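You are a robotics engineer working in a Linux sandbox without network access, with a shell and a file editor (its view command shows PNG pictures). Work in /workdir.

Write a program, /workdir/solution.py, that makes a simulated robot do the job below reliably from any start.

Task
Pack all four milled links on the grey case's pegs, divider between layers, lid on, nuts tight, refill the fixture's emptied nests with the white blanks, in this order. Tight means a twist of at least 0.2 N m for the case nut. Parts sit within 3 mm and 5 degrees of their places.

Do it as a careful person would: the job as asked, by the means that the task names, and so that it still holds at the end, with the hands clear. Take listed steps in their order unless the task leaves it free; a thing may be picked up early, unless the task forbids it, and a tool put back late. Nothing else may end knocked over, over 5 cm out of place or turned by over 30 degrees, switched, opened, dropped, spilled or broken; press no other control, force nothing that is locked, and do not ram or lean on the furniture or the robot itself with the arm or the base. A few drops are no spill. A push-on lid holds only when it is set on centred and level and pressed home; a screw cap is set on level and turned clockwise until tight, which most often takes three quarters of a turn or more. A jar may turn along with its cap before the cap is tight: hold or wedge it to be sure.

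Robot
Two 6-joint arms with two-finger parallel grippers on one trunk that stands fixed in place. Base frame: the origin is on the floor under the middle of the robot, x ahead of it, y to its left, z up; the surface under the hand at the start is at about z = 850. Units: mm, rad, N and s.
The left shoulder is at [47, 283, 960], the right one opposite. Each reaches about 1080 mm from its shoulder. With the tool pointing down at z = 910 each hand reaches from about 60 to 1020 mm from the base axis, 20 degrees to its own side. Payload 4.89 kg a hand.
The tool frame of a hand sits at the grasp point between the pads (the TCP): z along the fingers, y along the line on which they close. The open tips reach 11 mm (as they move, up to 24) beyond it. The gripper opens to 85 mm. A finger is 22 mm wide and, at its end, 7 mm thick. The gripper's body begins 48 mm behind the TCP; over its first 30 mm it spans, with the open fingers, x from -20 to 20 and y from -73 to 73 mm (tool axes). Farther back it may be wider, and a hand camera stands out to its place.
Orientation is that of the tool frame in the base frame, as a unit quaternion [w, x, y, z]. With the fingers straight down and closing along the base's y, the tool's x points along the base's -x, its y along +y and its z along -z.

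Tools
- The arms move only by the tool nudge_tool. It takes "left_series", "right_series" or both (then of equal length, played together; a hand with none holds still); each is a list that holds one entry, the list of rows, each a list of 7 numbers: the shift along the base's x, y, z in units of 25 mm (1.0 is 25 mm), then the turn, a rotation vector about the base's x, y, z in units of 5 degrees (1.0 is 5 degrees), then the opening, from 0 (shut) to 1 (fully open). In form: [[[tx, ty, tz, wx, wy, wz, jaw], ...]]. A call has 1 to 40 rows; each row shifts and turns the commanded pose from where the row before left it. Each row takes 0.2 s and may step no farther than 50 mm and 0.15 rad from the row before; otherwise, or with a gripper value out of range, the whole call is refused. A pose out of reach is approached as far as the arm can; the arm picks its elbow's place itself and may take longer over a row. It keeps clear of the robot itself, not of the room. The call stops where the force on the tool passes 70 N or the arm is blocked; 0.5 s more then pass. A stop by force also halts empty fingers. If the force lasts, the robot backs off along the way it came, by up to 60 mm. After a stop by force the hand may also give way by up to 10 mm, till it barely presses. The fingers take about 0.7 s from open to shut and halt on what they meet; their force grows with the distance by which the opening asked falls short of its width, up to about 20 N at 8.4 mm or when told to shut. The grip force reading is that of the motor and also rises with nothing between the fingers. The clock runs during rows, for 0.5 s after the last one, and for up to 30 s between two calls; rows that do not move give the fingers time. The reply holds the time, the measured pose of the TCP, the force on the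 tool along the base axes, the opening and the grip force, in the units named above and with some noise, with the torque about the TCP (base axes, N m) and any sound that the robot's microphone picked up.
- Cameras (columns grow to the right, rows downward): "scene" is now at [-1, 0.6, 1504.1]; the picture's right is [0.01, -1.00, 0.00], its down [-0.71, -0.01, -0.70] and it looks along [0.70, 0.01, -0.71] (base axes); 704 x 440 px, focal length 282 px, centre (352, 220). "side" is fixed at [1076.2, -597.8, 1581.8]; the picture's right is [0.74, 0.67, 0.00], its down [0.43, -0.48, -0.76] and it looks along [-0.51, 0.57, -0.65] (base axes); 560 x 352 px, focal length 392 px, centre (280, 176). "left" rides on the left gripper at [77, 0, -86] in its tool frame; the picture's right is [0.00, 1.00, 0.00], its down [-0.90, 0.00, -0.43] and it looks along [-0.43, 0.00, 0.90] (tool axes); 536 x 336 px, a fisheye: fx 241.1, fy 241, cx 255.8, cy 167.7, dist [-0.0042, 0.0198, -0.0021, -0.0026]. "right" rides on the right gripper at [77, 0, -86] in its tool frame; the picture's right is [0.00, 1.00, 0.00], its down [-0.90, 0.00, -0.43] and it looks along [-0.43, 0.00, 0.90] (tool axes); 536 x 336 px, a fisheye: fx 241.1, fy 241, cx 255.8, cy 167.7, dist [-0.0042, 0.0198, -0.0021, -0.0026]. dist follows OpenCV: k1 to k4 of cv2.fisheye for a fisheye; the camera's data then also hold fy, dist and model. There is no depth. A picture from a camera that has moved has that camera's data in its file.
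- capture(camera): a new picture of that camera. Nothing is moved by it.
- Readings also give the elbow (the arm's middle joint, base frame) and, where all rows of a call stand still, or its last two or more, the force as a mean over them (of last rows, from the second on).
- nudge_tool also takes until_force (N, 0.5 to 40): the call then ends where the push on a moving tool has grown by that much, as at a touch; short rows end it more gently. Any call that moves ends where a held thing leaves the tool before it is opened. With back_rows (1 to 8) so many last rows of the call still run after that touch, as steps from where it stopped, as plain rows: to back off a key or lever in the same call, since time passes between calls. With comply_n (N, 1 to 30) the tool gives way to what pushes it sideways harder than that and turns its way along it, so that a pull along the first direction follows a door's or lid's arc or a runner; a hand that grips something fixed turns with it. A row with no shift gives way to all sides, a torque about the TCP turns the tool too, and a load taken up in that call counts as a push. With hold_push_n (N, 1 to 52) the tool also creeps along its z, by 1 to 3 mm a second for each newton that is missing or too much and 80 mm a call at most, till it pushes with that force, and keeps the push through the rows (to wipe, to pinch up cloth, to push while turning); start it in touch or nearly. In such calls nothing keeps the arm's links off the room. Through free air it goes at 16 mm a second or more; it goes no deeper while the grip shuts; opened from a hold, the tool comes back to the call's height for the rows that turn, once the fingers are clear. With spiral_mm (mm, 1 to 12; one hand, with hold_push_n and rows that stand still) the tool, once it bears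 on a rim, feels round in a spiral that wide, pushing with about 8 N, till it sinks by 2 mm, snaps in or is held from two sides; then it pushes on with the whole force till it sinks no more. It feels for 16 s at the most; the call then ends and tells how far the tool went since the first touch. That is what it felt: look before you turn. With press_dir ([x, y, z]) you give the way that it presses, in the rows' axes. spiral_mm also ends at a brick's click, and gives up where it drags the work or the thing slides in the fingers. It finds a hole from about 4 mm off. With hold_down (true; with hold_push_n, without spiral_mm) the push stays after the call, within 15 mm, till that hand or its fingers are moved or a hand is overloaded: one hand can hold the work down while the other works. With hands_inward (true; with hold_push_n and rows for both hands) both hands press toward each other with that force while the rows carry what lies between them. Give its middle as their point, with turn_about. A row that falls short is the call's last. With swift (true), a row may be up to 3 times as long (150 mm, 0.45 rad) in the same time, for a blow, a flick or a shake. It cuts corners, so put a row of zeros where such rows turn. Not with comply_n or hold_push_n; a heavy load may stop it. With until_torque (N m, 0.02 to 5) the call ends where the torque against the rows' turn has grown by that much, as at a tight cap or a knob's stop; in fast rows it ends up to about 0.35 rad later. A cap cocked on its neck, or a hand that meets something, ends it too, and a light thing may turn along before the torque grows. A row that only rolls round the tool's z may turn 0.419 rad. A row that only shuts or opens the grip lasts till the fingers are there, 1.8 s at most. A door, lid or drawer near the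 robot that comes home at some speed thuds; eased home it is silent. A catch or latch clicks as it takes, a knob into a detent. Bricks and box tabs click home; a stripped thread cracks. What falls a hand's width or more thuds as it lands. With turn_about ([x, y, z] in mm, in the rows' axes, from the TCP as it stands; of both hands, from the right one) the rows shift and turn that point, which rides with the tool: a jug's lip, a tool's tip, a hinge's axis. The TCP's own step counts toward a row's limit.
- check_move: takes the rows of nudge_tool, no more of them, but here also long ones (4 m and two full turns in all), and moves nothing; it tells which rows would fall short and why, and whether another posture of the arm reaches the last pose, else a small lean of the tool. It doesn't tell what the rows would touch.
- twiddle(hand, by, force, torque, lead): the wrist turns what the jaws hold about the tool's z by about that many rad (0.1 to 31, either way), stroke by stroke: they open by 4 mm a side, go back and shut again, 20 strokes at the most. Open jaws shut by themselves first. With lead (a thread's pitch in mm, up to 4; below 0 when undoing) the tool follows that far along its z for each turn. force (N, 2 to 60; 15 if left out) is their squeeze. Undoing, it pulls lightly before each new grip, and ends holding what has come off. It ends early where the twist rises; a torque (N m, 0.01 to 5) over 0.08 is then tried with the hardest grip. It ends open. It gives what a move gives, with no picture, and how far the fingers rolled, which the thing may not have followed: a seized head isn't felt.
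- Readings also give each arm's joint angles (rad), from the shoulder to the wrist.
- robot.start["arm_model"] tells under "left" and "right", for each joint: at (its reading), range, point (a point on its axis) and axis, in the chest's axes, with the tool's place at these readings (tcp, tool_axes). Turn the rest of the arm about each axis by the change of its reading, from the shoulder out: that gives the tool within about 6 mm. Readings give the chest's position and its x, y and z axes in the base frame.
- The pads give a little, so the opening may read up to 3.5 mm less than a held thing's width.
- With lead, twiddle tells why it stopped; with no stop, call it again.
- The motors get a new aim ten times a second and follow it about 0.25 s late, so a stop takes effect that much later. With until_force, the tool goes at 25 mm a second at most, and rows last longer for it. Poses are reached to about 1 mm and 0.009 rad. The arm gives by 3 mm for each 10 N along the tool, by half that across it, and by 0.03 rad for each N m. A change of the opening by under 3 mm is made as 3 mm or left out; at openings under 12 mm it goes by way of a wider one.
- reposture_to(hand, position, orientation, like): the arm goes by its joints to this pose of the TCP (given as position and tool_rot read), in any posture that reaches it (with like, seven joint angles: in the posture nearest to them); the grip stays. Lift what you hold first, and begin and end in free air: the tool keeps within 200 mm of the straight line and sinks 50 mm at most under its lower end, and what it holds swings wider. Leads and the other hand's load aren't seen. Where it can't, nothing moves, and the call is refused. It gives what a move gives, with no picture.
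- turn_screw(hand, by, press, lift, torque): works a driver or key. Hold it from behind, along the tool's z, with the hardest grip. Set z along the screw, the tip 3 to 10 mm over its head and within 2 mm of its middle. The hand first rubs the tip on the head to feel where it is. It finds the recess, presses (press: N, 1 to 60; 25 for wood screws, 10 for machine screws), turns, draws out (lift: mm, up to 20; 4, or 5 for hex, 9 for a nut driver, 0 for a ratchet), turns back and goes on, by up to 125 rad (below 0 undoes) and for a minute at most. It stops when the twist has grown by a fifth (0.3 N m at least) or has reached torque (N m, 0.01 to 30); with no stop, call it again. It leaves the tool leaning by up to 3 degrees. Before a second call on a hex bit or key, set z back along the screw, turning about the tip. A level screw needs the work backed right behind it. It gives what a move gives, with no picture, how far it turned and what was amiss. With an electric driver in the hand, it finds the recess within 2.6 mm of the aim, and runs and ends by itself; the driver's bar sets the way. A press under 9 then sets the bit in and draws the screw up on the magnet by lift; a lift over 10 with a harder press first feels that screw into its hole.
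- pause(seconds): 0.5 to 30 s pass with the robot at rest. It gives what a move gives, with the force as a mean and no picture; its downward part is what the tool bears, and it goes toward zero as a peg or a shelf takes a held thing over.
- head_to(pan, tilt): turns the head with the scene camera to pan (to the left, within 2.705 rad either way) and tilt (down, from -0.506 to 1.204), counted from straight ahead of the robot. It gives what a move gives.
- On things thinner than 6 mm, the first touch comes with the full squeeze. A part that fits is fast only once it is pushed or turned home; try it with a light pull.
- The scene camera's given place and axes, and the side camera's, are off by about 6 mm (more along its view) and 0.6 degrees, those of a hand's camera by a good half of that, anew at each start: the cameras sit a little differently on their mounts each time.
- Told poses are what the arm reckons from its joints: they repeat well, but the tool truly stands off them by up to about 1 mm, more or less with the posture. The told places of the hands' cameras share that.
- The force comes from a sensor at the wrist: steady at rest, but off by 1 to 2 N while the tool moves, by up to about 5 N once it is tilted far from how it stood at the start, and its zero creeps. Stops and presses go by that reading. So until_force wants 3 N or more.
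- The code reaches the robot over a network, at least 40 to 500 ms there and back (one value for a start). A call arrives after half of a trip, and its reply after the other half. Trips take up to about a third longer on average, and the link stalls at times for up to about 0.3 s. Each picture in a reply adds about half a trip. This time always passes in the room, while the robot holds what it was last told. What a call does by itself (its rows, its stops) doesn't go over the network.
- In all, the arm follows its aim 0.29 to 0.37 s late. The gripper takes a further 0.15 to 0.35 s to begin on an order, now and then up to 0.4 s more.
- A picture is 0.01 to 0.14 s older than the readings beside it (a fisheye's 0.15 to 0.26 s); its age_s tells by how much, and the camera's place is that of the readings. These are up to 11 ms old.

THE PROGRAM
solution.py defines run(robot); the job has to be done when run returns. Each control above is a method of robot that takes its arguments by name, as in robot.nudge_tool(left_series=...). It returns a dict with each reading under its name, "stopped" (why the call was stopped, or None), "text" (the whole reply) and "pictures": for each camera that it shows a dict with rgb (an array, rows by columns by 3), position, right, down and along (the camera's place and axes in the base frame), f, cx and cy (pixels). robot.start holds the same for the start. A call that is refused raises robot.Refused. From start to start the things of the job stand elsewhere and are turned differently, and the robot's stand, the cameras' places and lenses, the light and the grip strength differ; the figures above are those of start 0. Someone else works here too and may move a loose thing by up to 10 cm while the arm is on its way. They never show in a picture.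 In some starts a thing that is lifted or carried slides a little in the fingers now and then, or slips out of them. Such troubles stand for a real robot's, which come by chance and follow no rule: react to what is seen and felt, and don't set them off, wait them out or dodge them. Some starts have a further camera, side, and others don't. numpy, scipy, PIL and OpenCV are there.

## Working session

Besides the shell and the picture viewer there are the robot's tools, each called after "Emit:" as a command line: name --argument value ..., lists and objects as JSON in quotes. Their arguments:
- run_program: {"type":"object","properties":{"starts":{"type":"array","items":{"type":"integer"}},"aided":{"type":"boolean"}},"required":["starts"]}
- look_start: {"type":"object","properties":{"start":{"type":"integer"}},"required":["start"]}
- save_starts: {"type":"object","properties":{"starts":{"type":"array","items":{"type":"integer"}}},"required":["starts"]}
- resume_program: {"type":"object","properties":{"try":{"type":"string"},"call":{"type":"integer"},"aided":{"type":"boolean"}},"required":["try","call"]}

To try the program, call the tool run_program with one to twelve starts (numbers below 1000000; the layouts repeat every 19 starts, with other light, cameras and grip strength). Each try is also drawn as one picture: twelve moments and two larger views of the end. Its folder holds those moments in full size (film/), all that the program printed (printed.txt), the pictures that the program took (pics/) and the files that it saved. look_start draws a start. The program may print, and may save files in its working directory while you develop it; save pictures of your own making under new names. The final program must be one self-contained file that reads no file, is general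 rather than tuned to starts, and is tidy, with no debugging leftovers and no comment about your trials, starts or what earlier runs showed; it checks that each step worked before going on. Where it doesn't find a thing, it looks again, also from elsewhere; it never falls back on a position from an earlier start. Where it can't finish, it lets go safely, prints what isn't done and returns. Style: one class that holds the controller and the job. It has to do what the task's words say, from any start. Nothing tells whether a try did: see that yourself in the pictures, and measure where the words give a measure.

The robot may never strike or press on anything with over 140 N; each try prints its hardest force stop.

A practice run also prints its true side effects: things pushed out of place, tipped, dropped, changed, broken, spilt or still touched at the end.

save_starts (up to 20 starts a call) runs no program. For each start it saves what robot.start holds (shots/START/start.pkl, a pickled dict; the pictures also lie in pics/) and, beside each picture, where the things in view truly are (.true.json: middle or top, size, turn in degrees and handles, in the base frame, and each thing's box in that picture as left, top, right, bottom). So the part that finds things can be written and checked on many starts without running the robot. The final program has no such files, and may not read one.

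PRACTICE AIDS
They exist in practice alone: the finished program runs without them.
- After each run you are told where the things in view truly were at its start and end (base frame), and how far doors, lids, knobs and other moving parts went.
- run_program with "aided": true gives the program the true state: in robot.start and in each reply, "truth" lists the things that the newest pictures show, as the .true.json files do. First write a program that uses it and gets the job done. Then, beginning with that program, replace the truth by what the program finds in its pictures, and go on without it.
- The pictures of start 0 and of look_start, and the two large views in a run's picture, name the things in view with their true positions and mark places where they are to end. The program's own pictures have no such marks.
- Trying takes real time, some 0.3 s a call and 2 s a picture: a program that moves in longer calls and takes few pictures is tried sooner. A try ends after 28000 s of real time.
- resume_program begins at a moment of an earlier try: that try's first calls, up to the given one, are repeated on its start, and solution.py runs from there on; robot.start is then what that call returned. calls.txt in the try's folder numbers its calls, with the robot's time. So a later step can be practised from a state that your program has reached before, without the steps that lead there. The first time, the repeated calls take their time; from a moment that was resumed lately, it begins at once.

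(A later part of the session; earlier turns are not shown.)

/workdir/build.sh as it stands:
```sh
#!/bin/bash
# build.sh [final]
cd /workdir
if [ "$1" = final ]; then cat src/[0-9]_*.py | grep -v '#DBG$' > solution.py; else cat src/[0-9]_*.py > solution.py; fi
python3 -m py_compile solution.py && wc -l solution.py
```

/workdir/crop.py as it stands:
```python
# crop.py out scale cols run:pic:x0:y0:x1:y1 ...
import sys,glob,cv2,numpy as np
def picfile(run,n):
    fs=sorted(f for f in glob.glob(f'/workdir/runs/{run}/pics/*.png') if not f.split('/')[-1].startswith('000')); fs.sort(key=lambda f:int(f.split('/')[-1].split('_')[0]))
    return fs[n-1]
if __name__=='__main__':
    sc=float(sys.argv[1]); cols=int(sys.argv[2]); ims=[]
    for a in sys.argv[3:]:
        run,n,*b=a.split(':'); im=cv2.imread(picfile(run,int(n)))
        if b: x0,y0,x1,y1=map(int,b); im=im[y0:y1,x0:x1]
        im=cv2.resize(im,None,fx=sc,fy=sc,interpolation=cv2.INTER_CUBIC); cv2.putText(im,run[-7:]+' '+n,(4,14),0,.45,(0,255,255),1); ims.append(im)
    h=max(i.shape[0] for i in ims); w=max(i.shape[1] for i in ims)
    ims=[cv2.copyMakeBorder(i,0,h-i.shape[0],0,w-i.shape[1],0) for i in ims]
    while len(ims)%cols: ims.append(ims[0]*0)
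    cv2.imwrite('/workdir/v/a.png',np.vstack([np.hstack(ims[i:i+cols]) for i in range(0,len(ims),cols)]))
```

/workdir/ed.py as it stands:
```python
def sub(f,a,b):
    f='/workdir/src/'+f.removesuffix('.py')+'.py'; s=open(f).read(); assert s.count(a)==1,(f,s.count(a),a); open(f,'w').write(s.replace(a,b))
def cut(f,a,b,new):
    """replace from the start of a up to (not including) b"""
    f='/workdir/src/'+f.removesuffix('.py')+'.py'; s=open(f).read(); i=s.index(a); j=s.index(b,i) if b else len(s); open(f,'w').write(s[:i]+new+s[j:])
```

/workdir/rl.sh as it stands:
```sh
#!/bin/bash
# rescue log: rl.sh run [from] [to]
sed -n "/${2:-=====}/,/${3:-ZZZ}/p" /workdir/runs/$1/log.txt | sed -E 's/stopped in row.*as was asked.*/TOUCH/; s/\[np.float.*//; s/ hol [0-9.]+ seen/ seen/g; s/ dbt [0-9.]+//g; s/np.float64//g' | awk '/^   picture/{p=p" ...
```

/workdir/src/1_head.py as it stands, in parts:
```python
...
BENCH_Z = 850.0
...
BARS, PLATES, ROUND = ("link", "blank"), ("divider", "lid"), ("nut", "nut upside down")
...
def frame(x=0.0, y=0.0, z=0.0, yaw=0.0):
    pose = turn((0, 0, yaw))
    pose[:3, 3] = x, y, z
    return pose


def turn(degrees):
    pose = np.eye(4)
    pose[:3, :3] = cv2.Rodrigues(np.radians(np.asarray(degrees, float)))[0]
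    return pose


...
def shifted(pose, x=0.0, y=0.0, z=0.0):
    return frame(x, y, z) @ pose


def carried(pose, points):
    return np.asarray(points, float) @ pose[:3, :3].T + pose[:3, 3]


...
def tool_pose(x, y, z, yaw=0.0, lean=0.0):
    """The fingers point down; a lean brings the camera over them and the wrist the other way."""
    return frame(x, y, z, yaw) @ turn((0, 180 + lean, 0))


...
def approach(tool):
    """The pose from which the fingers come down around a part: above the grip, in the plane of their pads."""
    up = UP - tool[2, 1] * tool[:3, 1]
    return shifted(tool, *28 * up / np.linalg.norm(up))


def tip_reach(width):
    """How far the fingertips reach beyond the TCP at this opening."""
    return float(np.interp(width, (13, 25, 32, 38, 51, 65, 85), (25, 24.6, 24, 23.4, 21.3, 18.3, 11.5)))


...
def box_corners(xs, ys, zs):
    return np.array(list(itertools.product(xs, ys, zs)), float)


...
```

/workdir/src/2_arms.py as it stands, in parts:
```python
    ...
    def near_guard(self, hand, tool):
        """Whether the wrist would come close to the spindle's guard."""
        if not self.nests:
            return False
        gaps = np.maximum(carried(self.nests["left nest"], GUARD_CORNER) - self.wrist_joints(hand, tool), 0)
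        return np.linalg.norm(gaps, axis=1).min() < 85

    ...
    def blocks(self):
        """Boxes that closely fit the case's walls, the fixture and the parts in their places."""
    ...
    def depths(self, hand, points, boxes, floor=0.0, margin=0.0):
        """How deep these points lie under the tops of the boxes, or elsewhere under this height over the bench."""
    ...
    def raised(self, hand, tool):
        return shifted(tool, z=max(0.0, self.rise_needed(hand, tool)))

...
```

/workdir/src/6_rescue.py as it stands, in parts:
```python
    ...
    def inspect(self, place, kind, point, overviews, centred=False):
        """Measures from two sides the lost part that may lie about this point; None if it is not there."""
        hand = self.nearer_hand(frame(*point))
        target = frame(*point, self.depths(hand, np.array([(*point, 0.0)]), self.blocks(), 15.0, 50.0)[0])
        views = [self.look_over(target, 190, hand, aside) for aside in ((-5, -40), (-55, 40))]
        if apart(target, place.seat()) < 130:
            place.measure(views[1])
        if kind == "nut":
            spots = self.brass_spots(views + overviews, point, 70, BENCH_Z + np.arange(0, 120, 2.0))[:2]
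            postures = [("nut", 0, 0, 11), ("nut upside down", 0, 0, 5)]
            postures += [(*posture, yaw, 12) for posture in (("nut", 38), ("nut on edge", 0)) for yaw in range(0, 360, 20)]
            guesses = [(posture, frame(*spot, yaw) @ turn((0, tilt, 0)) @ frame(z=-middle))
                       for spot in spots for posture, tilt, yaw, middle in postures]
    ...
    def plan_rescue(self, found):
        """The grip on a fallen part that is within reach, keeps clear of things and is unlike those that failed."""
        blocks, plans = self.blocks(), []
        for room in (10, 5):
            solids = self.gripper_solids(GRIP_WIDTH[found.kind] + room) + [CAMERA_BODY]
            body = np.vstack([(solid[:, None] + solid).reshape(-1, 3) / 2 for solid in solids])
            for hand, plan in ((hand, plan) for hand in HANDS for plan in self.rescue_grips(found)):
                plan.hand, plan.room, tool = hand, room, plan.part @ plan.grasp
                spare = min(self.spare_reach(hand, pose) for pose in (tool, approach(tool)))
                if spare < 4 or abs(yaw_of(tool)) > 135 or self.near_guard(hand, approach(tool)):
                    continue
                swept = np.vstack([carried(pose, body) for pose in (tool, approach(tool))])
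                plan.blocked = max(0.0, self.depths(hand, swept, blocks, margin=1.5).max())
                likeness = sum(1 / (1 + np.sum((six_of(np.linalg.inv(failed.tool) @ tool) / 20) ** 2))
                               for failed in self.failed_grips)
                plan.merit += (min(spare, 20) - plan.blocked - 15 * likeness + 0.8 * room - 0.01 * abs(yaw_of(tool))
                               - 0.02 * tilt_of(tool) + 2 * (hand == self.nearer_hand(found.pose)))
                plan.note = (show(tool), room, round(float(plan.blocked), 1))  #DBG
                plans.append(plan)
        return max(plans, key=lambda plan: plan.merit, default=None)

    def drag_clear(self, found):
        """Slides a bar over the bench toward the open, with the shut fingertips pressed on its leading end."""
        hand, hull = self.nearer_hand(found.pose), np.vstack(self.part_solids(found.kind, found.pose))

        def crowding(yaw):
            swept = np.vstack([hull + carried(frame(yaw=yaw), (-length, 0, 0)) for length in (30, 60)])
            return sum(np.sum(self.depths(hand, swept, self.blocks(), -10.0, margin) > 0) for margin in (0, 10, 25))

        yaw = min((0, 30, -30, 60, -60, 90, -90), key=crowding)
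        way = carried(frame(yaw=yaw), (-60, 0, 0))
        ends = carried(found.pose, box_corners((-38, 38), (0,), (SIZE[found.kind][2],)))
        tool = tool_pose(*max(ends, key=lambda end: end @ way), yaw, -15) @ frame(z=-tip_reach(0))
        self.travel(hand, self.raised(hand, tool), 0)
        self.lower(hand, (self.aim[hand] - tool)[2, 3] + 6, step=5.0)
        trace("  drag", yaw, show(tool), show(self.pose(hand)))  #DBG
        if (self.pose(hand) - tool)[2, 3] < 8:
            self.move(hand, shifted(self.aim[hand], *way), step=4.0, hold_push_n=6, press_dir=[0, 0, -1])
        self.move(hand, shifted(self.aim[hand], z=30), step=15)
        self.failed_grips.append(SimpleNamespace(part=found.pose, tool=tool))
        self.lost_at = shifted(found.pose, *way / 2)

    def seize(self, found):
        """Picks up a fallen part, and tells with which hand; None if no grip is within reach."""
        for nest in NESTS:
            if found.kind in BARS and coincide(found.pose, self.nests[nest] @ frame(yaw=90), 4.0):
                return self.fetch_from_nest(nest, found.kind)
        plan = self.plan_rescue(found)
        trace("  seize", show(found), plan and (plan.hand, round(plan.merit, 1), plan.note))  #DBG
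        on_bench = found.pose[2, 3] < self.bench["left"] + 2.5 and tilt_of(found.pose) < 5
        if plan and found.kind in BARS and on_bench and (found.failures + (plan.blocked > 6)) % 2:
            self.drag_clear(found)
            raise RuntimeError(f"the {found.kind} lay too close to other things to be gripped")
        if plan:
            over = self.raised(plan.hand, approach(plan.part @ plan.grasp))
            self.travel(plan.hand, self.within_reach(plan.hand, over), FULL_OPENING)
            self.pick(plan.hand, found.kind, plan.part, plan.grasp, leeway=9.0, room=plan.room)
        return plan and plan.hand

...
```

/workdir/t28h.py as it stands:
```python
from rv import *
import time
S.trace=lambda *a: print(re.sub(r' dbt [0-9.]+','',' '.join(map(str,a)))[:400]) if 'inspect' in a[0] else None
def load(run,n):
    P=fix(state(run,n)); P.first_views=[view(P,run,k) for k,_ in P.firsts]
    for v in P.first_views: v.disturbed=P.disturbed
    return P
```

Emit:
run_program --starts '[2,3,6,13,15,9]' --aided true

```text
start 2: the program ran to its end; ended at 488 s after 215 calls; force stops 0; side effects: none; picture: runs/030_start2/film.png
truly, at the start (base frame, mm): milled link middle [806.0, 101.0, 935.0], turned 0.0 degrees; milled link middle [806.0, 457.0, 935.0], turned 0.0 degrees; milled link middle [638.0, -350.0, 862.0], turned -2.0 degrees; milled link middle [706.0, -350.0, 862.0], turned 3.0 degrees; case divider middle [484.0, 129.0, 860.0], turned 105.0 degrees; case lid middle [506.0, -249.0, 861.0], turned 85.0 degrees; case nut middle [519.0, -84.0, 858.0], turned -20.0 degrees; case nut middle [492.0, 2.0, 858.0], turned 28.0 degrees; white blank middle [493.0, 259.0, 858.0], turned 103.0 degrees; white blank middle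 [467.0, 324.0, 858.0], turned 96.0 degrees; aluminium blank middle [638.0, -180.0, 862.0], turned 2.0 degrees; link case middle [655.0, -25.0, 879.0], turned 0.0 degrees; aluminium blank middle [706.0, -177.0, 862.0], turned -3.0 degrees; spindle guard middle [706.0, 648.0, 1343.0], turned to 0.0 degrees (shut 0.0, open 100.0)
truly, at the end (base frame, mm): milled link middle [625.0, -31.0, 862.0], turned -180.0 degrees; milled link middle [683.0, -31.0, 862.0], turned 180.0 degrees; milled link middle [638.0, -350.0, 862.0], turned -2.0 degrees; milled link middle [706.0, -350.0, 862.0], turned 3.0 degrees; case divider middle [484.0, 129.0, 860.0], turned 105.0 degrees; case lid middle [506.0, -249.0, 861.0], turned 85.0 degrees; case nut middle [519.0, -84.0, 858.0], turned -20.0 degrees; case nut middle [492.0, 2.0, 858.0], turned 28.0 degrees; white blank middle [493.0, 259.0, 858.0], turned 103.0 degrees; white blank middle [467.0, 324.0, 858.0], turned 96.0 degrees
truly, parts that move: spindle guard turns from 0 (shut) to 100 (open) degrees: 0 at the start, 0 to 0 on the way, 0 at the end; vise screw turns from 0 (shut) to 1080 (open) degrees: 0 at the start, 0 to 0 on the way, 0 at the end; sliding jaw slides from -1 (shut) to 12 (open) mm: 0.1 at the start, 0.1 to 0.1 on the way, 0.1 at the end; far left ball plunger slides from 0 (shut) to 2 (open) mm: -0 at the start, -0 to -0 on the way, -0 at the end; near left ball plunger slides from 0 (shut) to 2 (open) mm: -0 at the start, -0 to -0 on the way, -0 at the end
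Setback: the link slipped out of the fingers.
OK left nest
Setback: the link lay too close to other things to be gripped.
OK right nest

start 3: the program ran to its end; ended at 399 s after 190 calls; force stops 0; side effects: none; picture: runs/030_start3/film.png
truly, at the start (base frame, mm): milled link middle [906.0, 1.0, 935.0], turned 0.0 degrees; milled link middle [906.0, 357.0, 935.0], turned 0.0 degrees; milled link middle [738.0, -450.0, 862.0], turned -2.0 degrees; milled link middle [806.0, -450.0, 862.0], turned 3.0 degrees; case divider middle [598.0, 36.0, 860.0], turned 101.0 degrees; case lid middle [593.0, -322.0, 861.0], turned 78.0 degrees; case nut middle [545.0, -111.0, 858.0], turned 10.0 degrees; case nut middle [592.0, -122.0, 858.0], turned -14.0 degrees; white blank middle [566.0, 149.0, 858.0], turned 88.0 degrees; white blank middle [584.0, 236.0, 858.0], turned 86.0 degrees; aluminium blank middle [738.0, -280.0, 862.0], turned 2.0 degrees; link case middle [755.0, -125.0, 879.0], turned 0.0 degrees; aluminium blank middle [806.0, -277.0, 862.0], turned -3.0 degrees; spindle guard middle [806.0, 548.0, 1343.0], turned to 0.0 degrees (shut 0.0, open 100.0); tray for blanks middle [845.0, -280.0, 861.0], turned 0.0 degrees
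truly, at the end (base frame, mm): milled link middle [726.0, -125.0, 862.0], turned 0.0 degrees; milled link middle [784.0, -125.0, 862.0], turned -180.0 degrees; milled link middle [738.0, -450.0, 862.0], turned -2.0 degrees; milled link middle [806.0, -450.0, 862.0], turned 3.0 degrees; case divider middle [598.0, 36.0, 860.0], turned 101.0 degrees; case lid middle [593.0, -322.0, 861.0], turned 78.0 degrees; case nut middle [545.0, -111.0, 858.0], turned 10.0 degrees; case nut middle [592.0, -122.0, 858.0], turned -14.0 degrees; white blank middle [566.0, 149.0, 858.0], turned 88.0 degrees; white blank middle [579.0, 237.0, 858.0], turned 85.0 degrees
truly, parts that move: spindle guard turns from 0 (shut) to 100 (open) degrees: 0 at the start, 0 to 0 on the way, 0 at the end; sliding jaw slides from -1 (shut) to 12 (open) mm: 0.1 at the start, 0.1 to 0.1 on the way, 0.1 at the end; near left ball plunger slides from 0 (shut) to 2 (open) mm: -0 at the start, -0 to -0 on the way, -0 at the end
Setback: the link lay too close to other things to be gripped.
OK left nest
Setback: the link lay too close to other things to be gripped.
OK right nest

start 6: the program ran to its end; ended at 235 s after 124 calls; force stops 0; side effects: none; picture: runs/030_start6/film.png
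truly, at the start (base frame, mm): milled link middle [906.0, 151.0, 935.0], turned 0.0 degrees; milled link middle [906.0, 507.0, 935.0], turned 0.0 degrees; milled link middle [738.0, -300.0, 862.0], turned -2.0 degrees; milled link middle [806.0, -300.0, 862.0], turned 3.0 degrees; case divider middle [622.0, 182.0, 860.0], turned 90.0 degrees; case lid middle [613.0, -175.0, 861.0], turned 91.0 degrees; case nut middle [586.0, -34.0, 858.0], turned -4.0 degrees; case nut middle [608.0, 27.0, 858.0], turned -46.0 degrees; white blank middle [606.0, 302.0, 858.0], turned 106.0 degrees; white blank middle [598.0, 378.0, 858.0], turned 92.0 degrees; spindle guard middle [806.0, 698.0, 1343.0], turned to 0.0 degrees (shut 0.0, open 100.0); aluminium blank middle [738.0, -130.0, 862.0], turned 2.0 degrees; four-nest fixture middle [916.0, 335.0, 922.0], turned 0.0 degrees; link case middle [755.0, 25.0, 879.0], turned 0.0 degrees; aluminium blank middle [965.0, 507.0, 935.0], turned 0.0 degrees
truly, at the end (base frame, mm): milled link middle [726.0, 25.0, 862.0], turned 0.0 degrees; milled link middle [785.0, 25.0, 862.0], turned 180.0 degrees; milled link middle [738.0, -300.0, 862.0], turned -2.0 degrees; milled link middle [806.0, -300.0, 862.0], turned 3.0 degrees; case divider middle [622.0, 182.0, 860.0], turned 90.0 degrees; case lid middle [613.0, -175.0, 861.0], turned 91.0 degrees; case nut middle [586.0, -34.0, 858.0], turned -4.0 degrees; case nut middle [608.0, 27.0, 858.0], turned -46.0 degrees; white blank middle [606.0, 302.0, 858.0], turned 106.0 degrees; white blank middle [598.0, 378.0, 858.0], turned 92.0 degrees
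truly, parts that move: spindle guard turns from 0 (shut) to 100 (open) degrees: 0 at the start, 0 to 0 on the way, 0 at the end; vise screw turns from 0 (shut) to 1080 (open) degrees: 0 at the start, 0 to 0 on the way, 0 at the end; sliding jaw slides from -1 (shut) to 12 (open) mm: 0.1 at the start, 0.1 to 0.1 on the way, 0.1 at the end
OK left nest
OK right nest

start 13: the program ran to its end; ended at 2468 s after 837 calls; force stops 0; side effects: none; picture: runs/030_start13/film.png
truly, at the start (base frame, mm): milled link middle [806.0, -49.0, 935.0], turned 0.0 degrees; milled link middle [806.0, 307.0, 935.0], turned 0.0 degrees; milled link middle [638.0, -500.0, 862.0], turned -2.0 degrees; milled link middle [706.0, -500.0, 862.0], turned 3.0 degrees; case divider middle [501.0, -24.0, 860.0], turned 84.0 degrees; case lid middle [479.0, -355.0, 861.0], turned 126.0 degrees; case nut middle [493.0, -190.0, 858.0], turned -23.0 degrees; case nut middle [517.0, -140.0, 858.0], turned -18.0 degrees; white blank middle [492.0, 98.0, 858.0], turned 106.0 degrees; white blank middle [493.0, 221.0, 858.0], turned 99.0 degrees; aluminium blank middle [638.0, -330.0, 862.0], turned 2.0 degrees; link case middle [655.0, -175.0, 879.0], turned 0.0 degrees; aluminium blank middle [706.0, -327.0, 862.0], turned -3.0 degrees; four-nest fixture middle [816.0, 135.0, 922.0], turned 0.0 degrees; tray for blanks middle [745.0, -330.0, 861.0], turned 0.0 degrees; aluminium blank middle [774.0, -330.0, 862.0], turned 1.0 degrees
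truly, at the end (base frame, mm): milled link middle [746.0, 343.0, 858.0], turned 35.0 degrees; milled link middle [684.0, -174.0, 862.0], turned 180.0 degrees; milled link middle [638.0, -500.0, 862.0], turned -2.0 degrees; milled link middle [706.0, -500.0, 862.0], turned 3.0 degrees; case divider middle [501.0, -24.0, 860.0], turned 84.0 degrees; case lid middle [479.0, -355.0, 861.0], turned 126.0 degrees; case nut middle [493.0, -190.0, 858.0], turned -23.0 degrees; case nut middle [517.0, -140.0, 858.0], turned -18.0 degrees; white blank middle [492.0, 98.0, 858.0], turned 106.0 degrees; white blank middle [493.0, 221.0, 858.0], turned 99.0 degrees; aluminium blank middle [638.0, -330.0, 862.0], turned 2.0 degrees; aluminium blank middle [706.0, -327.0, 862.0], turned -3.0 degrees
truly, parts that move: sliding jaw slides from -1 (shut) to 12 (open) mm: 0.1 at the start, 0.1 to 0.1 on the way, 0.1 at the end; spindle guard turns from 0 (shut) to 100 (open) degrees: 0 at the start, 0 to 0 on the way, -0 at the end; far left ball plunger slides from 0 (shut) to 2 (open) mm: -0 at the start, -0 to -0 on the way, -0 at the end; near left ball plunger slides from 0 (shut) to 2 (open) mm: -0 at the start, -0 to -0 on the way, -0 at the end; vise screw turns from 0 (shut) to 1080 (open) degrees: 0 at the start, 0 to 0 on the way, 0 at the end; far right ball plunger slides from 0 (shut) to 2 (open) mm: 0.1 at the start, 0.1 to 0.1 on the way, 0.1 at the end
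OK left nest
Setback: the fingers did not get hold of the link.
Setback: the fingers did not get hold of the bar on edge.
Setback: the left arm would come too close to the guard.
Setback: the fingers did not get hold of the bar on edge.
Setback: the left arm would come too close to the guard.
Setback: the fingers did not get hold of the bar on edge.
Setback: the lost link was not found.
FAILED right nest

start 15: the program ran to its end; ended at 392 s after 171 calls; force stops 0; side effects: none; picture: runs/030_start15/film.png
truly, at the start (base frame, mm): milled link middle [856.0, -49.0, 935.0], turned 0.0 degrees; milled link middle [856.0, 307.0, 935.0], turned 0.0 degrees; milled link middle [688.0, -500.0, 862.0], turned -2.0 degrees; milled link middle [756.0, -500.0, 862.0], turned 3.0 degrees; case divider middle [553.0, -12.0, 860.0], turned 92.0 degrees; case lid middle [437.0, -263.0, 861.0], turned 94.0 degrees; case nut middle [550.0, -198.0, 858.0], turned -6.0 degrees; case nut middle [512.0, -130.0, 858.0], turned -3.0 degrees; white blank middle [560.0, 101.0, 858.0], turned 82.0 degrees; white blank middle [554.0, 214.0, 858.0], turned 161.0 degrees
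truly, at the end (base frame, mm): milled link middle [676.0, -175.0, 862.0], turned 180.0 degrees; milled link middle [734.0, -175.0, 862.0], turned 0.0 degrees; milled link middle [688.0, -500.0, 862.0], turned -2.0 degrees; milled link middle [756.0, -500.0, 862.0], turned 3.0 degrees; case divider middle [553.0, -12.0, 860.0], turned 92.0 degrees; case lid middle [437.0, -263.0, 861.0], turned 94.0 degrees; case nut middle [550.0, -198.0, 858.0], turned -6.0 degrees; case nut middle [512.0, -130.0, 858.0], turned -3.0 degrees; white blank middle [575.0, 102.0, 858.0], turned 81.0 degrees; white blank middle [554.0, 214.0, 858.0], turned 161.0 degrees; aluminium blank middle [688.0, -330.0, 862.0], turned 2.0 degrees
truly, parts that move: sliding jaw slides from -1 (shut) to 12 (open) mm: 0.1 at the start, 0.1 to 0.1 on the way, 0.1 at the end; spindle guard turns from 0 (shut) to 100 (open) degrees: 0 at the start, 0 to 0 on the way, 0 at the end; near left ball plunger slides from 0 (shut) to 2 (open) mm: -0 at the start, -0 to -0 on the way, -0 at the end
Setback: the link lay too close to other things to be gripped.
OK left nest
Setback: the link slipped out of the fingers.
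OK right nest

start 9: the program ran to its end; ended at 505 s after 213 calls; force stops 0; side effects: none; picture: runs/030_start9/film.png
truly, at the start (base frame, mm): milled link middle [856.0, 51.0, 935.0], turned 0.0 degrees; milled link middle [856.0, 407.0, 935.0], turned 0.0 degrees; milled link middle [688.0, -400.0, 862.0], turned -2.0 degrees; milled link middle [756.0, -400.0, 862.0], turned 3.0 degrees; case divider middle [543.0, 70.0, 860.0], turned 84.0 degrees; case lid middle [497.0, -237.0, 861.0], turned 68.0 degrees; case nut middle [477.0, -46.0, 858.0], turned -17.0 degrees; case nut middle [530.0, -94.0, 858.0], turned 17.0 degrees; white blank middle [557.0, 202.0, 858.0], turned 93.0 degrees; white blank middle [520.0, 282.0, 858.0], turned 54.0 degrees; four-nest fixture middle [866.0, 235.0, 922.0], turned 0.0 degrees; link case middle [705.0, -75.0, 879.0], turned 0.0 degrees
truly, at the end (base frame, mm): milled link middle [676.0, -75.0, 862.0], turned 0.0 degrees; milled link middle [734.0, -75.0, 862.0], turned 0.0 degrees; milled link middle [688.0, -400.0, 862.0], turned -2.0 degrees; milled link middle [756.0, -400.0, 862.0], turned 3.0 degrees; case divider middle [543.0, 70.0, 860.0], turned 84.0 degrees; case lid middle [497.0, -237.0, 861.0], turned 68.0 degrees; case nut middle [477.0, -46.0, 858.0], turned -17.0 degrees; case nut middle [530.0, -94.0, 858.0], turned 17.0 degrees; white blank middle [556.0, 202.0, 858.0], turned 92.0 degrees; white blank middle [520.0, 282.0, 858.0], turned 54.0 degrees
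truly, parts that move: sliding jaw slides from -1 (shut) to 12 (open) mm: 0.1 at the start, 0.1 to 0.1 on the way, 0.1 at the end; spindle guard turns from 0 (shut) to 100 (open) degrees: 0 at the start, 0 to 0 on the way, 0 at the end; spindle turns from 0 (shut) to 360 (open) degrees: 0 at the start, 0 to 0 on the way, 0 at the end; near left ball plunger slides from 0 (shut) to 2 (open) mm: -0 at the start, -0 to -0 on the way, -0 at the end
Setback: the link lay too close to other things to be gripped.
Setback: the fingers did not get hold of the link.
OK left nest
Setback: the link lay too close to other things to be gripped.
OK right nest
```

```bash
cd /workdir && for s in 2 3 6 15 9; do echo "######## $s"; sed -n '/calibrate left/,$p' runs/030_start$s/log.txt | grep -E "DROP|SETBACK|seize|  drag|  grip|harness" | sed -E 's/ hol [0-9.]+ seen/ seen/g; s/ dbt [0-9.]+//g; s/np.float64//g' | cut -c1-190; done; echo; W=230 ./rl.sh 030_start13 "DROPPED" ZZZ "|drag" | cut -c1-230 | head -90
```

```text
######## 2
  grip left link (805.5 438.3 955.5 y-89.92 t25.39) short 0.7 width 31.6 38.8 [0.0, -1.1, -0.3]
DROPPED placed 3 (655.7 114.6 849.9 y-6.79 t0.00) [(array([-104.,   13.,    7.]), 85.0, 6), (array([-151., -125.,  -48.]), 0.0, 0)]
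  seize <link (676.6 59.3 849.7 y-6.18 t1.05) sup 1.00 seen 1.00> ('left', (25.4), ('(658.5 60.9 875.6 y-6.18 t1.05)', 10, 2.7))
  grip left link (658.5 60.9 875.6 y-6.18 t1.05) short 1.7 width 32.0 39.7 [-0.7, 0.0, 3.4]
  grip right link (315.6 -5.1 878.1 y-90.05 t25.45) short 0.4 width 31.6 39.6 [-1.4, 0.0, 1.2]
!!!!! SETBACK the link slipped out of the fingers call 104 (322.1 0.9 885.7 y-90.05 t0.05)
  seize <link (326.2 -0.5 849.7 y74.00 t0.44) sup 1.00 seen 0.99> ('left', 29.3, ('(326.0 -0.6 875.7 y74.00 t0.44)', 10, 0.0))
  grip left link (326.0 -0.6 875.7 y74.00 t0.44) short 1.0 width 31.6 39.8 [-0.2, -0.2, 0.1]
  grip right link (315.9 -6.0 878.0 y-89.75 t25.48) short 0.3 width 31.6 40.0 [-0.8, 0.1, 0.5]
  grip left link (805.8 100.9 955.1 y90.05 t25.46) short 0.5 width 31.6 39.7 [0.6, 1.6, 0.5]
DROPPED placed 1 (655.6 467.4 849.9 y76.73 t0.00) [(array([-82., 371., -69.]), -4.0, 0)]
  seize <link (723.6 470.9 849.8 y86.32 t1.26) sup 1.00 seen 0.94> ('left', (-31.7), ('(721.9 435.9 875.8 y86.32 t1.26)', 5, 53.3))
  drag 0 (715.0 433.0 890.0 y-0.00 t15.00) (715.9 432.5 891.5 y0.03 t15.06)
!!!!! SETBACK the link lay too close to other things to be gripped call 173 (693.6 470.9 849.8 y86.32 t1.26)
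  seize <link (667.8 471.5 849.7 y-89.90 t33.24) sup 1.00 seen 1.00> ('left', (21.3), ('(663.4 471.4 870.2 y-89.87 t0.04)', 10, 2.4))
  grip left link (663.4 471.4 870.2 y-89.87 t0.04) short 1.9 width 35.4 39.4 [-1.4, -0.5, 7.7]
  grip right link (316.9 -6.6 878.6 y-89.63 t25.50) short 0.7 width 31.6 39.7 [-1.1, -0.1, 0.6]
######## 3
  grip left link (906.0 338.3 954.8 y-90.00 t25.52) short 1.0 width 31.5 22.9 [0.1, -0.2, 2.8]
DROPPED placed 0 (659.9 199.9 850.0 y86.33 t0.00) [(array([-195.,  200.,  -69.]), 175.0, 0)]
  seize <link (710.6 200.6 850.0 y84.66 t0.57) sup 0.99 seen 0.97> ('left', (-20.6), ('(707.1 165.9 876.0 y84.66 t0.57)', 5, 42.2))
  drag 0 (700.5 162.8 890.2 y-0.00 t15.00) (700.3 163.1 891.5 y-0.00 t14.82)
!!!!! SETBACK the link lay too close to other things to be gripped call 81 (680.6 200.6 850.0 y84.66 t0.57)
  seize <link (692.8 200.5 849.5 y84.84 t1.74) sup 0.94 seen 0.97> ('left', (24.7), ('(695.7 242.3 877.9 y84.84 t25.61)', 10, 0.0))
  grip left link (695.7 242.3 877.9 y84.84 t25.61) short 1.2 width 31.9 22.7 [-0.5, -0.5, 0.2]
  grip right link (417.4 -7.6 878.5 y-90.50 t25.45) short 0.6 width 31.5 22.8 [-0.7, -0.9, 0.0]
  grip left link (905.7 3.6 954.6 y89.94 t38.06) short 0.6 width 31.5 22.6 [-1.3, -0.1, 0.9]
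DROPPED placed 0 (659.9 195.1 850.0 y95.63 t0.00) [(array([-198.,  193.,  -69.]), -1.0, 0)]
  seize <link (708.5 194.0 849.8 y88.72 t0.18) sup 0.96 seen 0.97> ('left', (-8.0), ('(709.5 238.9 877.4 y88.72 t38.14)', 5, 28.8))
  drag 0 (701.2 156.0 890.0 y-0.00 t15.00) (700.9 156.4 891.5 y-0.14 t14.93)
!!!!! SETBACK the link lay too close to other things to be gripped call 150 (678.5 194.0 849.8 y88.72 t0.18)
  seize <link (687.8 193.7 849.9 y-90.42 t0.54) sup 0.95 seen 1.00> ('left', (24.5), ('(688.2 238.8 877.2 y89.58 t38.49)', 10, 0.0))
  grip left link (688.2 238.8 877.2 y89.58 t38.49) short 1.5 width 31.5 23.0 [-1.2, -0.3, 0.3]
  grip right link (417.1 -7.1 878.9 y-89.99 t25.48) short 0.6 width 31.9 23.3 [-1.3, -1.2, -0.5]
######## 6
  grip left link (906.2 488.8 956.1 y-90.03 t25.61) short 0.7 width 31.6 24.5 [0.1, -0.3, 1.0]
!!!!! harness the left arm would come too close to the guard
  grip left link (415.8 8.4 878.7 y90.18 t25.47) short 0.8 width 31.6 24.5 [-0.6, 0.0, 0.1]
  grip left link (906.2 153.1 955.9 y89.87 t32.04) short 0.7 width 31.6 24.6 [-0.3, 1.0, 0.3]
!!!!! harness the left arm would come too close to the guard
  grip left link (415.6 6.8 878.6 y89.97 t25.45) short 0.7 width 31.6 24.7 [0.2, 0.3, 0.1]
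######## 15
  grip left link (855.4 288.9 955.9 y-89.98 t25.37) short 0.3 width 31.6 23.1 [0.3, 0.0, 0.1]
DROPPED placed 0 (610.8 98.4 850.8 y96.98 t0.00) [(array([-180.,  144.,  -69.]), 180.0, 0)]
  seize <link (673.1 95.6 850.2 y-90.13 t3.32) sup 0.93 seen 1.00> ('left', (-53.1), ('(674.6 95.4 876.1 y89.87 t3.32)', 10, 82.2))
  drag 0 (667.5 57.5 889.9 y-0.00 t15.00) (668.1 57.2 891.6 y-0.01 t14.82)
!!!!! SETBACK the link lay too close to other things to be gripped call 84 (643.1 95.6 850.2 y-90.13 t3.32)
  seize <link (641.6 94.0 850.4 y83.65 t0.88) sup 0.99 seen 1.00> ('left', (24.3), ('(636.2 49.3 877.7 y-96.35 t38.40)', 10, 0.0))
  grip left link (636.2 49.3 877.7 y-96.35 t38.40) short 0.7 width 32.1 23.0 [-0.6, 1.0, 0.7]
  grip right link (365.0 -5.9 878.6 y-90.47 t25.49) short 0.6 width 31.6 22.6 [0.9, -1.0, 3.1]
  grip left link (855.9 -46.8 955.9 y89.88 t31.97) short 0.6 width 31.6 22.2 [0.1, -0.1, 0.2]
!!!!! harness the left arm would come too close to the guard
!!!!! SETBACK the link slipped out of the fingers call 132 (364.7 -0.3 886.8 y89.98 t0.07)
  seize <link (380.1 -1.1 850.4 y-89.99 t0.39) sup 0.97 seen 1.00> ('left', 29.1, ('(380.0 -1.3 876.4 y-89.99 t0.39)', 10, 0.0))
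  grip left link (380.0 -1.3 876.4 y-89.99 t0.39) short 0.4 width 31.6 22.9 [0.2, 1.2, 0.7]
  grip right link (366.1 -5.3 878.2 y-90.31 t25.51) short 0.2 width 31.6 22.8 [1.0, -1.2, 3.2]
######## 9
  grip left link (857.4 388.8 956.2 y-89.89 t25.56) short 0.2 width 31.4 39.8 [0.2, -0.3, 0.1]
DROPPED placed 0 (612.0 239.5 850.0 y89.72 t0.00) [(array([-182.,  188.,  -69.]), 180.0, 0)]
  seize <link (676.8 239.6 849.9 y-89.74 t2.91) sup 0.98 seen 1.00> ('left', (-49.9), ('(675.5 239.9 875.8 y-89.74 t2.91)', 10, 79.0))
  drag 0 (669.4 277.8 889.6 y-0.00 t15.00) (669.7 277.5 891.7 y0.10 t14.95)
!!!!! SETBACK the link lay too close to other things to be gripped call 84 (646.8 239.6 849.9 y-89.74 t2.91)
  seize <link (638.6 240.3 850.8 y-89.87 t1.50) sup 1.00 seen 1.00> ('left', (24.3), ('(639.2 285.0 878.6 y90.13 t37.86)', 10, 0.0))
  grip left link (639.2 285.0 878.6 y90.13 t37.86) short 0.9 width 0.0 31.2 [0.3, 1.2, 0.4]
!!!!! SETBACK the fingers did not get hold of the link call 95 (638.6 240.3 850.8 y-89.87 t1.50)
  seize <link (653.2 151.2 849.6 y-90.28 t0.51) sup 1.00 seen 1.00> ('left', (27.2), ('(652.9 133.4 877.3 y-90.28 t37.91)', 10, 0.0))
  grip left link (652.9 133.4 877.3 y-90.28 t37.91) short 0.5 width 31.4 39.9 [1.9, -0.7, 0.5]
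  grip right link (366.8 -6.7 878.9 y-90.30 t25.49) short 1.0 width 31.4 39.7 [-0.2, 0.3, 0.3]
  grip left link (856.9 51.0 955.4 y90.08 t25.49) short 1.2 width 31.4 39.8 [-0.2, 1.0, 0.9]
DROPPED placed 3 (707.1 60.8 850.0 y10.20 t0.00) [(array([-110.,   11.,    8.]), -83.0, 3), (array([-123., -126.,  -65.]), 0.0, 0), (array([-152., -126.,  -48.]), 0.0, 0)]
  seize <link (724.4 87.4 849.4 y10.80 t2.07) sup 0.99 seen 1.00> ('left', (-1.4), ('(716.7 85.0 875.4 y10.80 t2.07)', 10, 30.5))
  drag 60 (683.9 74.1 889.5 y60.00 t15.00) (684.0 73.7 891.9 y59.88 t15.02)
!!!!! SETBACK the link lay too close to other things to be gripped call 174 (709.4 61.5 849.4 y10.80 t2.07)
  seize <link (700.3 38.5 850.5 y8.09 t2.49) sup 1.00 seen 1.00> ('left', (28.7), ('(700.5 37.4 876.5 y8.09 t2.49)', 10, 0.0))
  grip left link (700.5 37.4 876.5 y8.09 t2.49) short 1.3 width 31.8 39.8 [0.5, 0.4, 1.0]
  grip right link (366.8 -6.8 878.5 y-90.06 t25.48) short 1.0 width 31.4 40.3 [-0.5, 0.2, 0.8]

DROPPED placed 1 (656.7 324.1 850.2 y118.89 t0.00) [(array([-60., 392., -69.]), 35.0, 0)]
===== link right nest 261.1 call 121
    pics 31 32
  inspect [699. 324.] <link (745.4 342.2 850.6 y-55.26 t0.76) sup 0.83 seen 1.00>0.83RNL
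    pics 33 34
  inspect [745. 342.]
  seize <link (745.4 342.2 850.6 y-55.26 t0.76) sup 0.83 seen 1.00> ('left', 24.7, ('(721.8 376.9 878.9 y124.74 t25.64)', 10, 0.0))
  grip left link (721.8 376.9 878.9 y124.74 t25.64) short 82.5 width 41.6 0.1 [-1.3, -0.8, 1.7]
!!!!! SETBACK the fingers did not get hold of the link call 134 (745.4 342.2 850.6 y-55.26 t0.76)
    pics 35 36
  inspect [745. 342.]
    pics 37
    pics 38 39
  inspect [745. 342.]
    pics 40
    pics 41
    pics 42 43
  inspect [845. -67.]
    pics 44
    pics 45 46
  inspect [ 659. -181.] <link (682.6 -173.9 854.3 y-90.06 t1.97) sup 1.00 seen 1.00>1.00NL
    pics 47
    pics 48 49
  inspect [ 681. -181.] <link (683.2 -173.8 853.8 y-90.00 t0.18) sup 1.00 seen 1.00>1.00NL
    pics 50
    pics 51 52
  inspect [745. 348.]
    pics 53
    pics 54 55
  inspect [836. 309.]
    pics 56 57
  inspect [644. 290.]
    pics 58
    pics 59 60
  inspect [744. 344.]
    pics 61
    pics 62 63
  inspect [595. 281.]
    pics 64 65
  inspect [857. 314.]
    pics 66 67
  inspect [745. 342.]
    pics 68
    pics 69 70
  inspect [787. -10.]
    pics 71
    pics 72
    pics 73 74
  inspect [ 716. -135.]
    pics 75 76
  inspect [812. -63.]
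    pics 77 78
  inspect [775. -64.] <bar on edge (829.3 -99.0 914.7 y-0.07 t17.11) sup 0.89 seen 1.00>0.84NL
    pics 79
    pics 80 81
  inspect [ 679. -181.]
    pics 82 83
  inspect [ 658. -183.]
    pics 84 85
  inspect [ 711. -177.]
    pics 86
    pics 87 88
  inspect [ 695. -222.]
    pics 89 90
  inspect [ 706. -192.]
    pics 91 92
  inspect [ 676. -204.]
    pics 93
    pics 94 95
  inspect [914. 313.] <bar on edge (904.3 311.8 910.8 y-93.17 t26.35) sup 0.91 seen 1.00>0.88RNL <bar on edge (943.2 313.5 872.7 y-89.55 t31.77) sup 0.89 seen 1.00>0.86R
  seize <bar on edge (904.3 311.8 910.8 y-93.17 t26.35) sup 0.91 seen 1.00> None
    pics 96 97
  inspect [831. 347.] <bar on edge (829.0 365.7 913.2 y1.24 t4.19) sup 0.89 seen 1.00>0.89NL <bar on edge (828.7 391.0 926.0 y-2.70 t50.32) sup 0.86 seen 1.00>0.85RNL
    pics 98 99
  inspect [829. 391.] <bar on edge (830.8 364.2 915.4 y-0.37 t4.05) sup 0.89 seen 0.97>0.85L
  seize <bar on edge (828.7 391.0 926.0 y-2.70 t50.32) sup 0.86 seen 1.00> ('left', (2.9), ('(831.3 358.1 953.4 y-2.70 t50.32)', 10, 25.9))
  grip left bar on edge (831.3 358.1 953.4 y-2.70 t50.32) short 27.8 width 25.3 0.2 [-2.1, 1.4, 0.8]
!!!!! SETBACK the fingers did not get hold of the bar on edge call 278 (828.7 391.0 926.0 y-2.70 t50.32)
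    pics 100 101
  inspect [829. 391.]
    pics 102
    pics 103 104
  inspect [745. 342.]
    pics 105 106
  inspect [762. 354.]
    pics 107
    pics 108
    pics 109 110
  inspect [ 687. -169.] <link (683.2 -173.8 854.1 y-90.05 t0.40) sup 1.00 seen 1.00>0.99NL
    pics 111 112
```

```bash
cd /workdir && python3 crop.py 1.6 2 030_start13:31 030_start13:32 030_start13:33 030_start13:34 030_start13:35 030_start13:36; grep -n -A3 "seize" runs/030_start13/log.txt | head -5 | cut -c1-250
```

```text
87:  seize <link (745.4 342.2 850.6 y-55.26 t0.76) sup 0.83 hol 0.97 seen 1.00 dbt 0.20> ('left', 24.7, ('(721.8 376.9 878.9 y124.74 t25.64)', 10, 0.0))
88-   move left (722.1 377.1 981.1 y124.74 t25.64) -> (720.3 330.3 977.1 y123.75 t25.33) [-0.7, -2.2, -2.1] 41.6 stopped in row 7 (left hand): the arm was blocked (hand on something outside); the commanded pose is now the measured one
89-   move left (721.8 376.9 878.9 y124.74 t25.64) -> (720.9 345.8 955.3 y123.84 t25.61) [-1.3, -0.8, 1.7] 41.6 stopped in row 8 (left hand): the force on the tool changed by as much as was asked; the commanded pose now lies on the row's line, as far
90-  grip left link (721.8 376.9 878.9 y124.74 t25.64) short 82.5 width 41.6 0.1 [-1.3, -0.8, 1.7]
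--
```

View /workdir/v/a.png

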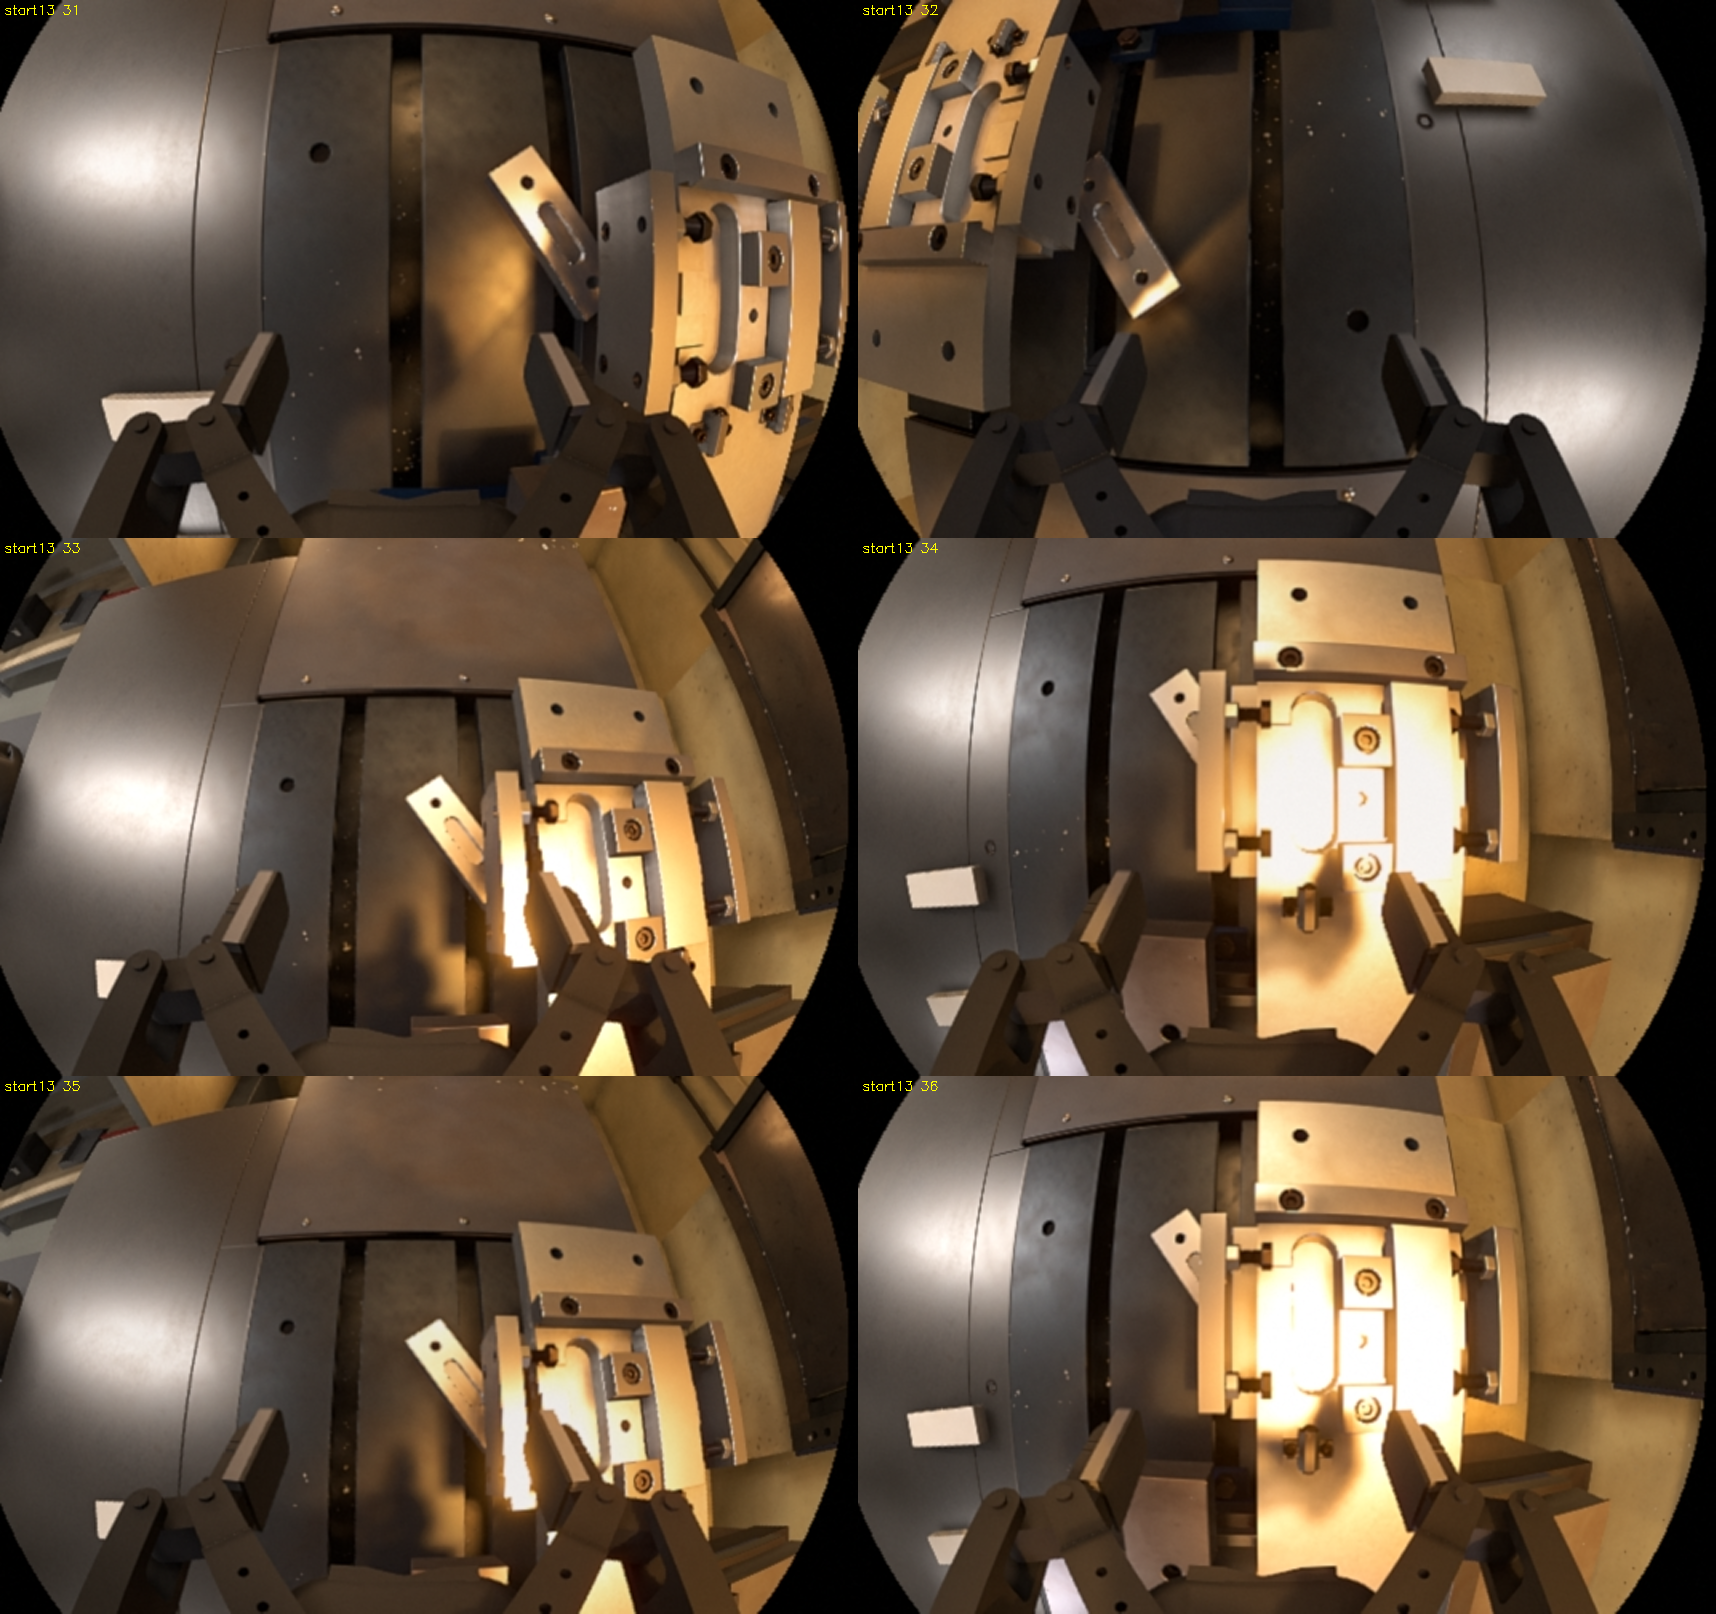

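```bash
cd /workdir && cat > e1.py <<'E'
from ed import *
sub('6_rescue','''        target = frame(*point, self.depths(hand, np.array([(*point, 0.0)]), self.blocks(), 15.0, 50.0)[0])
''','''        top = self.depths(hand, np.array([(*point, 0.0)]), self.blocks(), 15.0, 50.0)[0]
        target = shifted(frame(*point, top), x=-50 * (top > BENCH_Z + 70))  # the fixture overhangs the bench
''')
sub('6_rescue','''self.near_guard(hand, approach(tool)):''','''self.near_guard(hand, self.raised(hand, approach(tool))):''')
sub('6_rescue','''        tool = tool_pose(*max(ends, key=lambda end: end @ way), yaw, -15) @ frame(z=-tip_reach(0))
''','''        tips = frame(*max(ends, key=lambda end: end @ way))
        tools = [tips @ turn((roll, 0, 0)) @ tool_pose(0, 0, 0, yaw, -15) @ frame(z=-tip_reach(0)) for roll in range(0, 50, 10)]
        tool = min(tools, key=lambda tool: self.near_guard(hand, self.raised(hand, tool @ frame(z=-10))))
''')
sub('6_rescue','''        if plan and found.kind in BARS and on_bench and (found.failures + (plan.blocked > 6)) % 2:
''','''        if found.kind in BARS and on_bench and (not plan or (found.failures + (plan.blocked > 6)) % 2):
''')
E
python3 e1.py && ./build.sh && cat > t34.py <<'E'
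from t28h import *
run='030_start13'
P=load(run,1); P.failed_grips=[]
rng=np.random.default_rng(0); n=P.nests['left nest']
for x,y,yaw in [(-60,36,-55),(-60,36,0),(-80,20,90),(-90,80,45),(-90,120,0),(-150,100,90),(-150,180,20),(-70,-20,10)]:
    pose=n@S.frame(x,y,-77,yaw); t=time.time(); p=P.plan_rescue(NS(kind='link',pose=pose)); t=time.time()-t
    ends=S.carried(pose,S.box_corners((-38,38),(0,),(16,))); tips=S.frame(*min(ends,key=lambda e:e[0]))
    tools=[tips@S.turn((roll,0,0))@S.tool_pose(0,0,0,0,-15)@S.frame(z=-25) for roll in range(0,50,10)]
    print(x,y,yaw,p and p.note,round(t,2),[int(P.near_guard('left',P.raised('left',t@S.frame(z=-10)))) for t in tools],[round(P.raised('left',t)[2,3]) for t in tools])
E
python3 t34.py
```

```text
1516 solution.py
-60 36 -55 ('(762.7 319.8 877.8 y-55.08 t37.98)', 10, 76.3) 0.08 [1, 0, 0, 0, 0] [973, 982, 990, 997, 1004]
-60 36 0 None 0.05 [0, 0, 0, 0, 0] [937, 946, 954, 973, 989]
-80 20 90 ('(726.7 301.8 878.5 y-90.08 t25.47)', 5, 73.7) 0.21 [0, 0, 0, 0, 0] [979, 988, 996, 1002, 1008]
-90 80 45 None 0.04 [0, 0, 0, 0, 0] [937, 946, 954, 960, 966]
-90 120 0 None 0.05 [1, 1, 0, 0, 0] [937, 946, 954, 960, 966]
-150 100 90 ('(656.8 399.9 878.5 y-90.08 t25.47)', 10, 0.0) 0.3 [0, 0, 0, 0, 0] [937, 946, 954, 960, 966]
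-150 180 20 None 0.05 [0, 0, 0, 0, 0] [937, 946, 954, 960, 966]
-70 -20 10 None 0.05 [0, 0, 0, 0, 0] [979, 988, 996, 1002, 1008]
```

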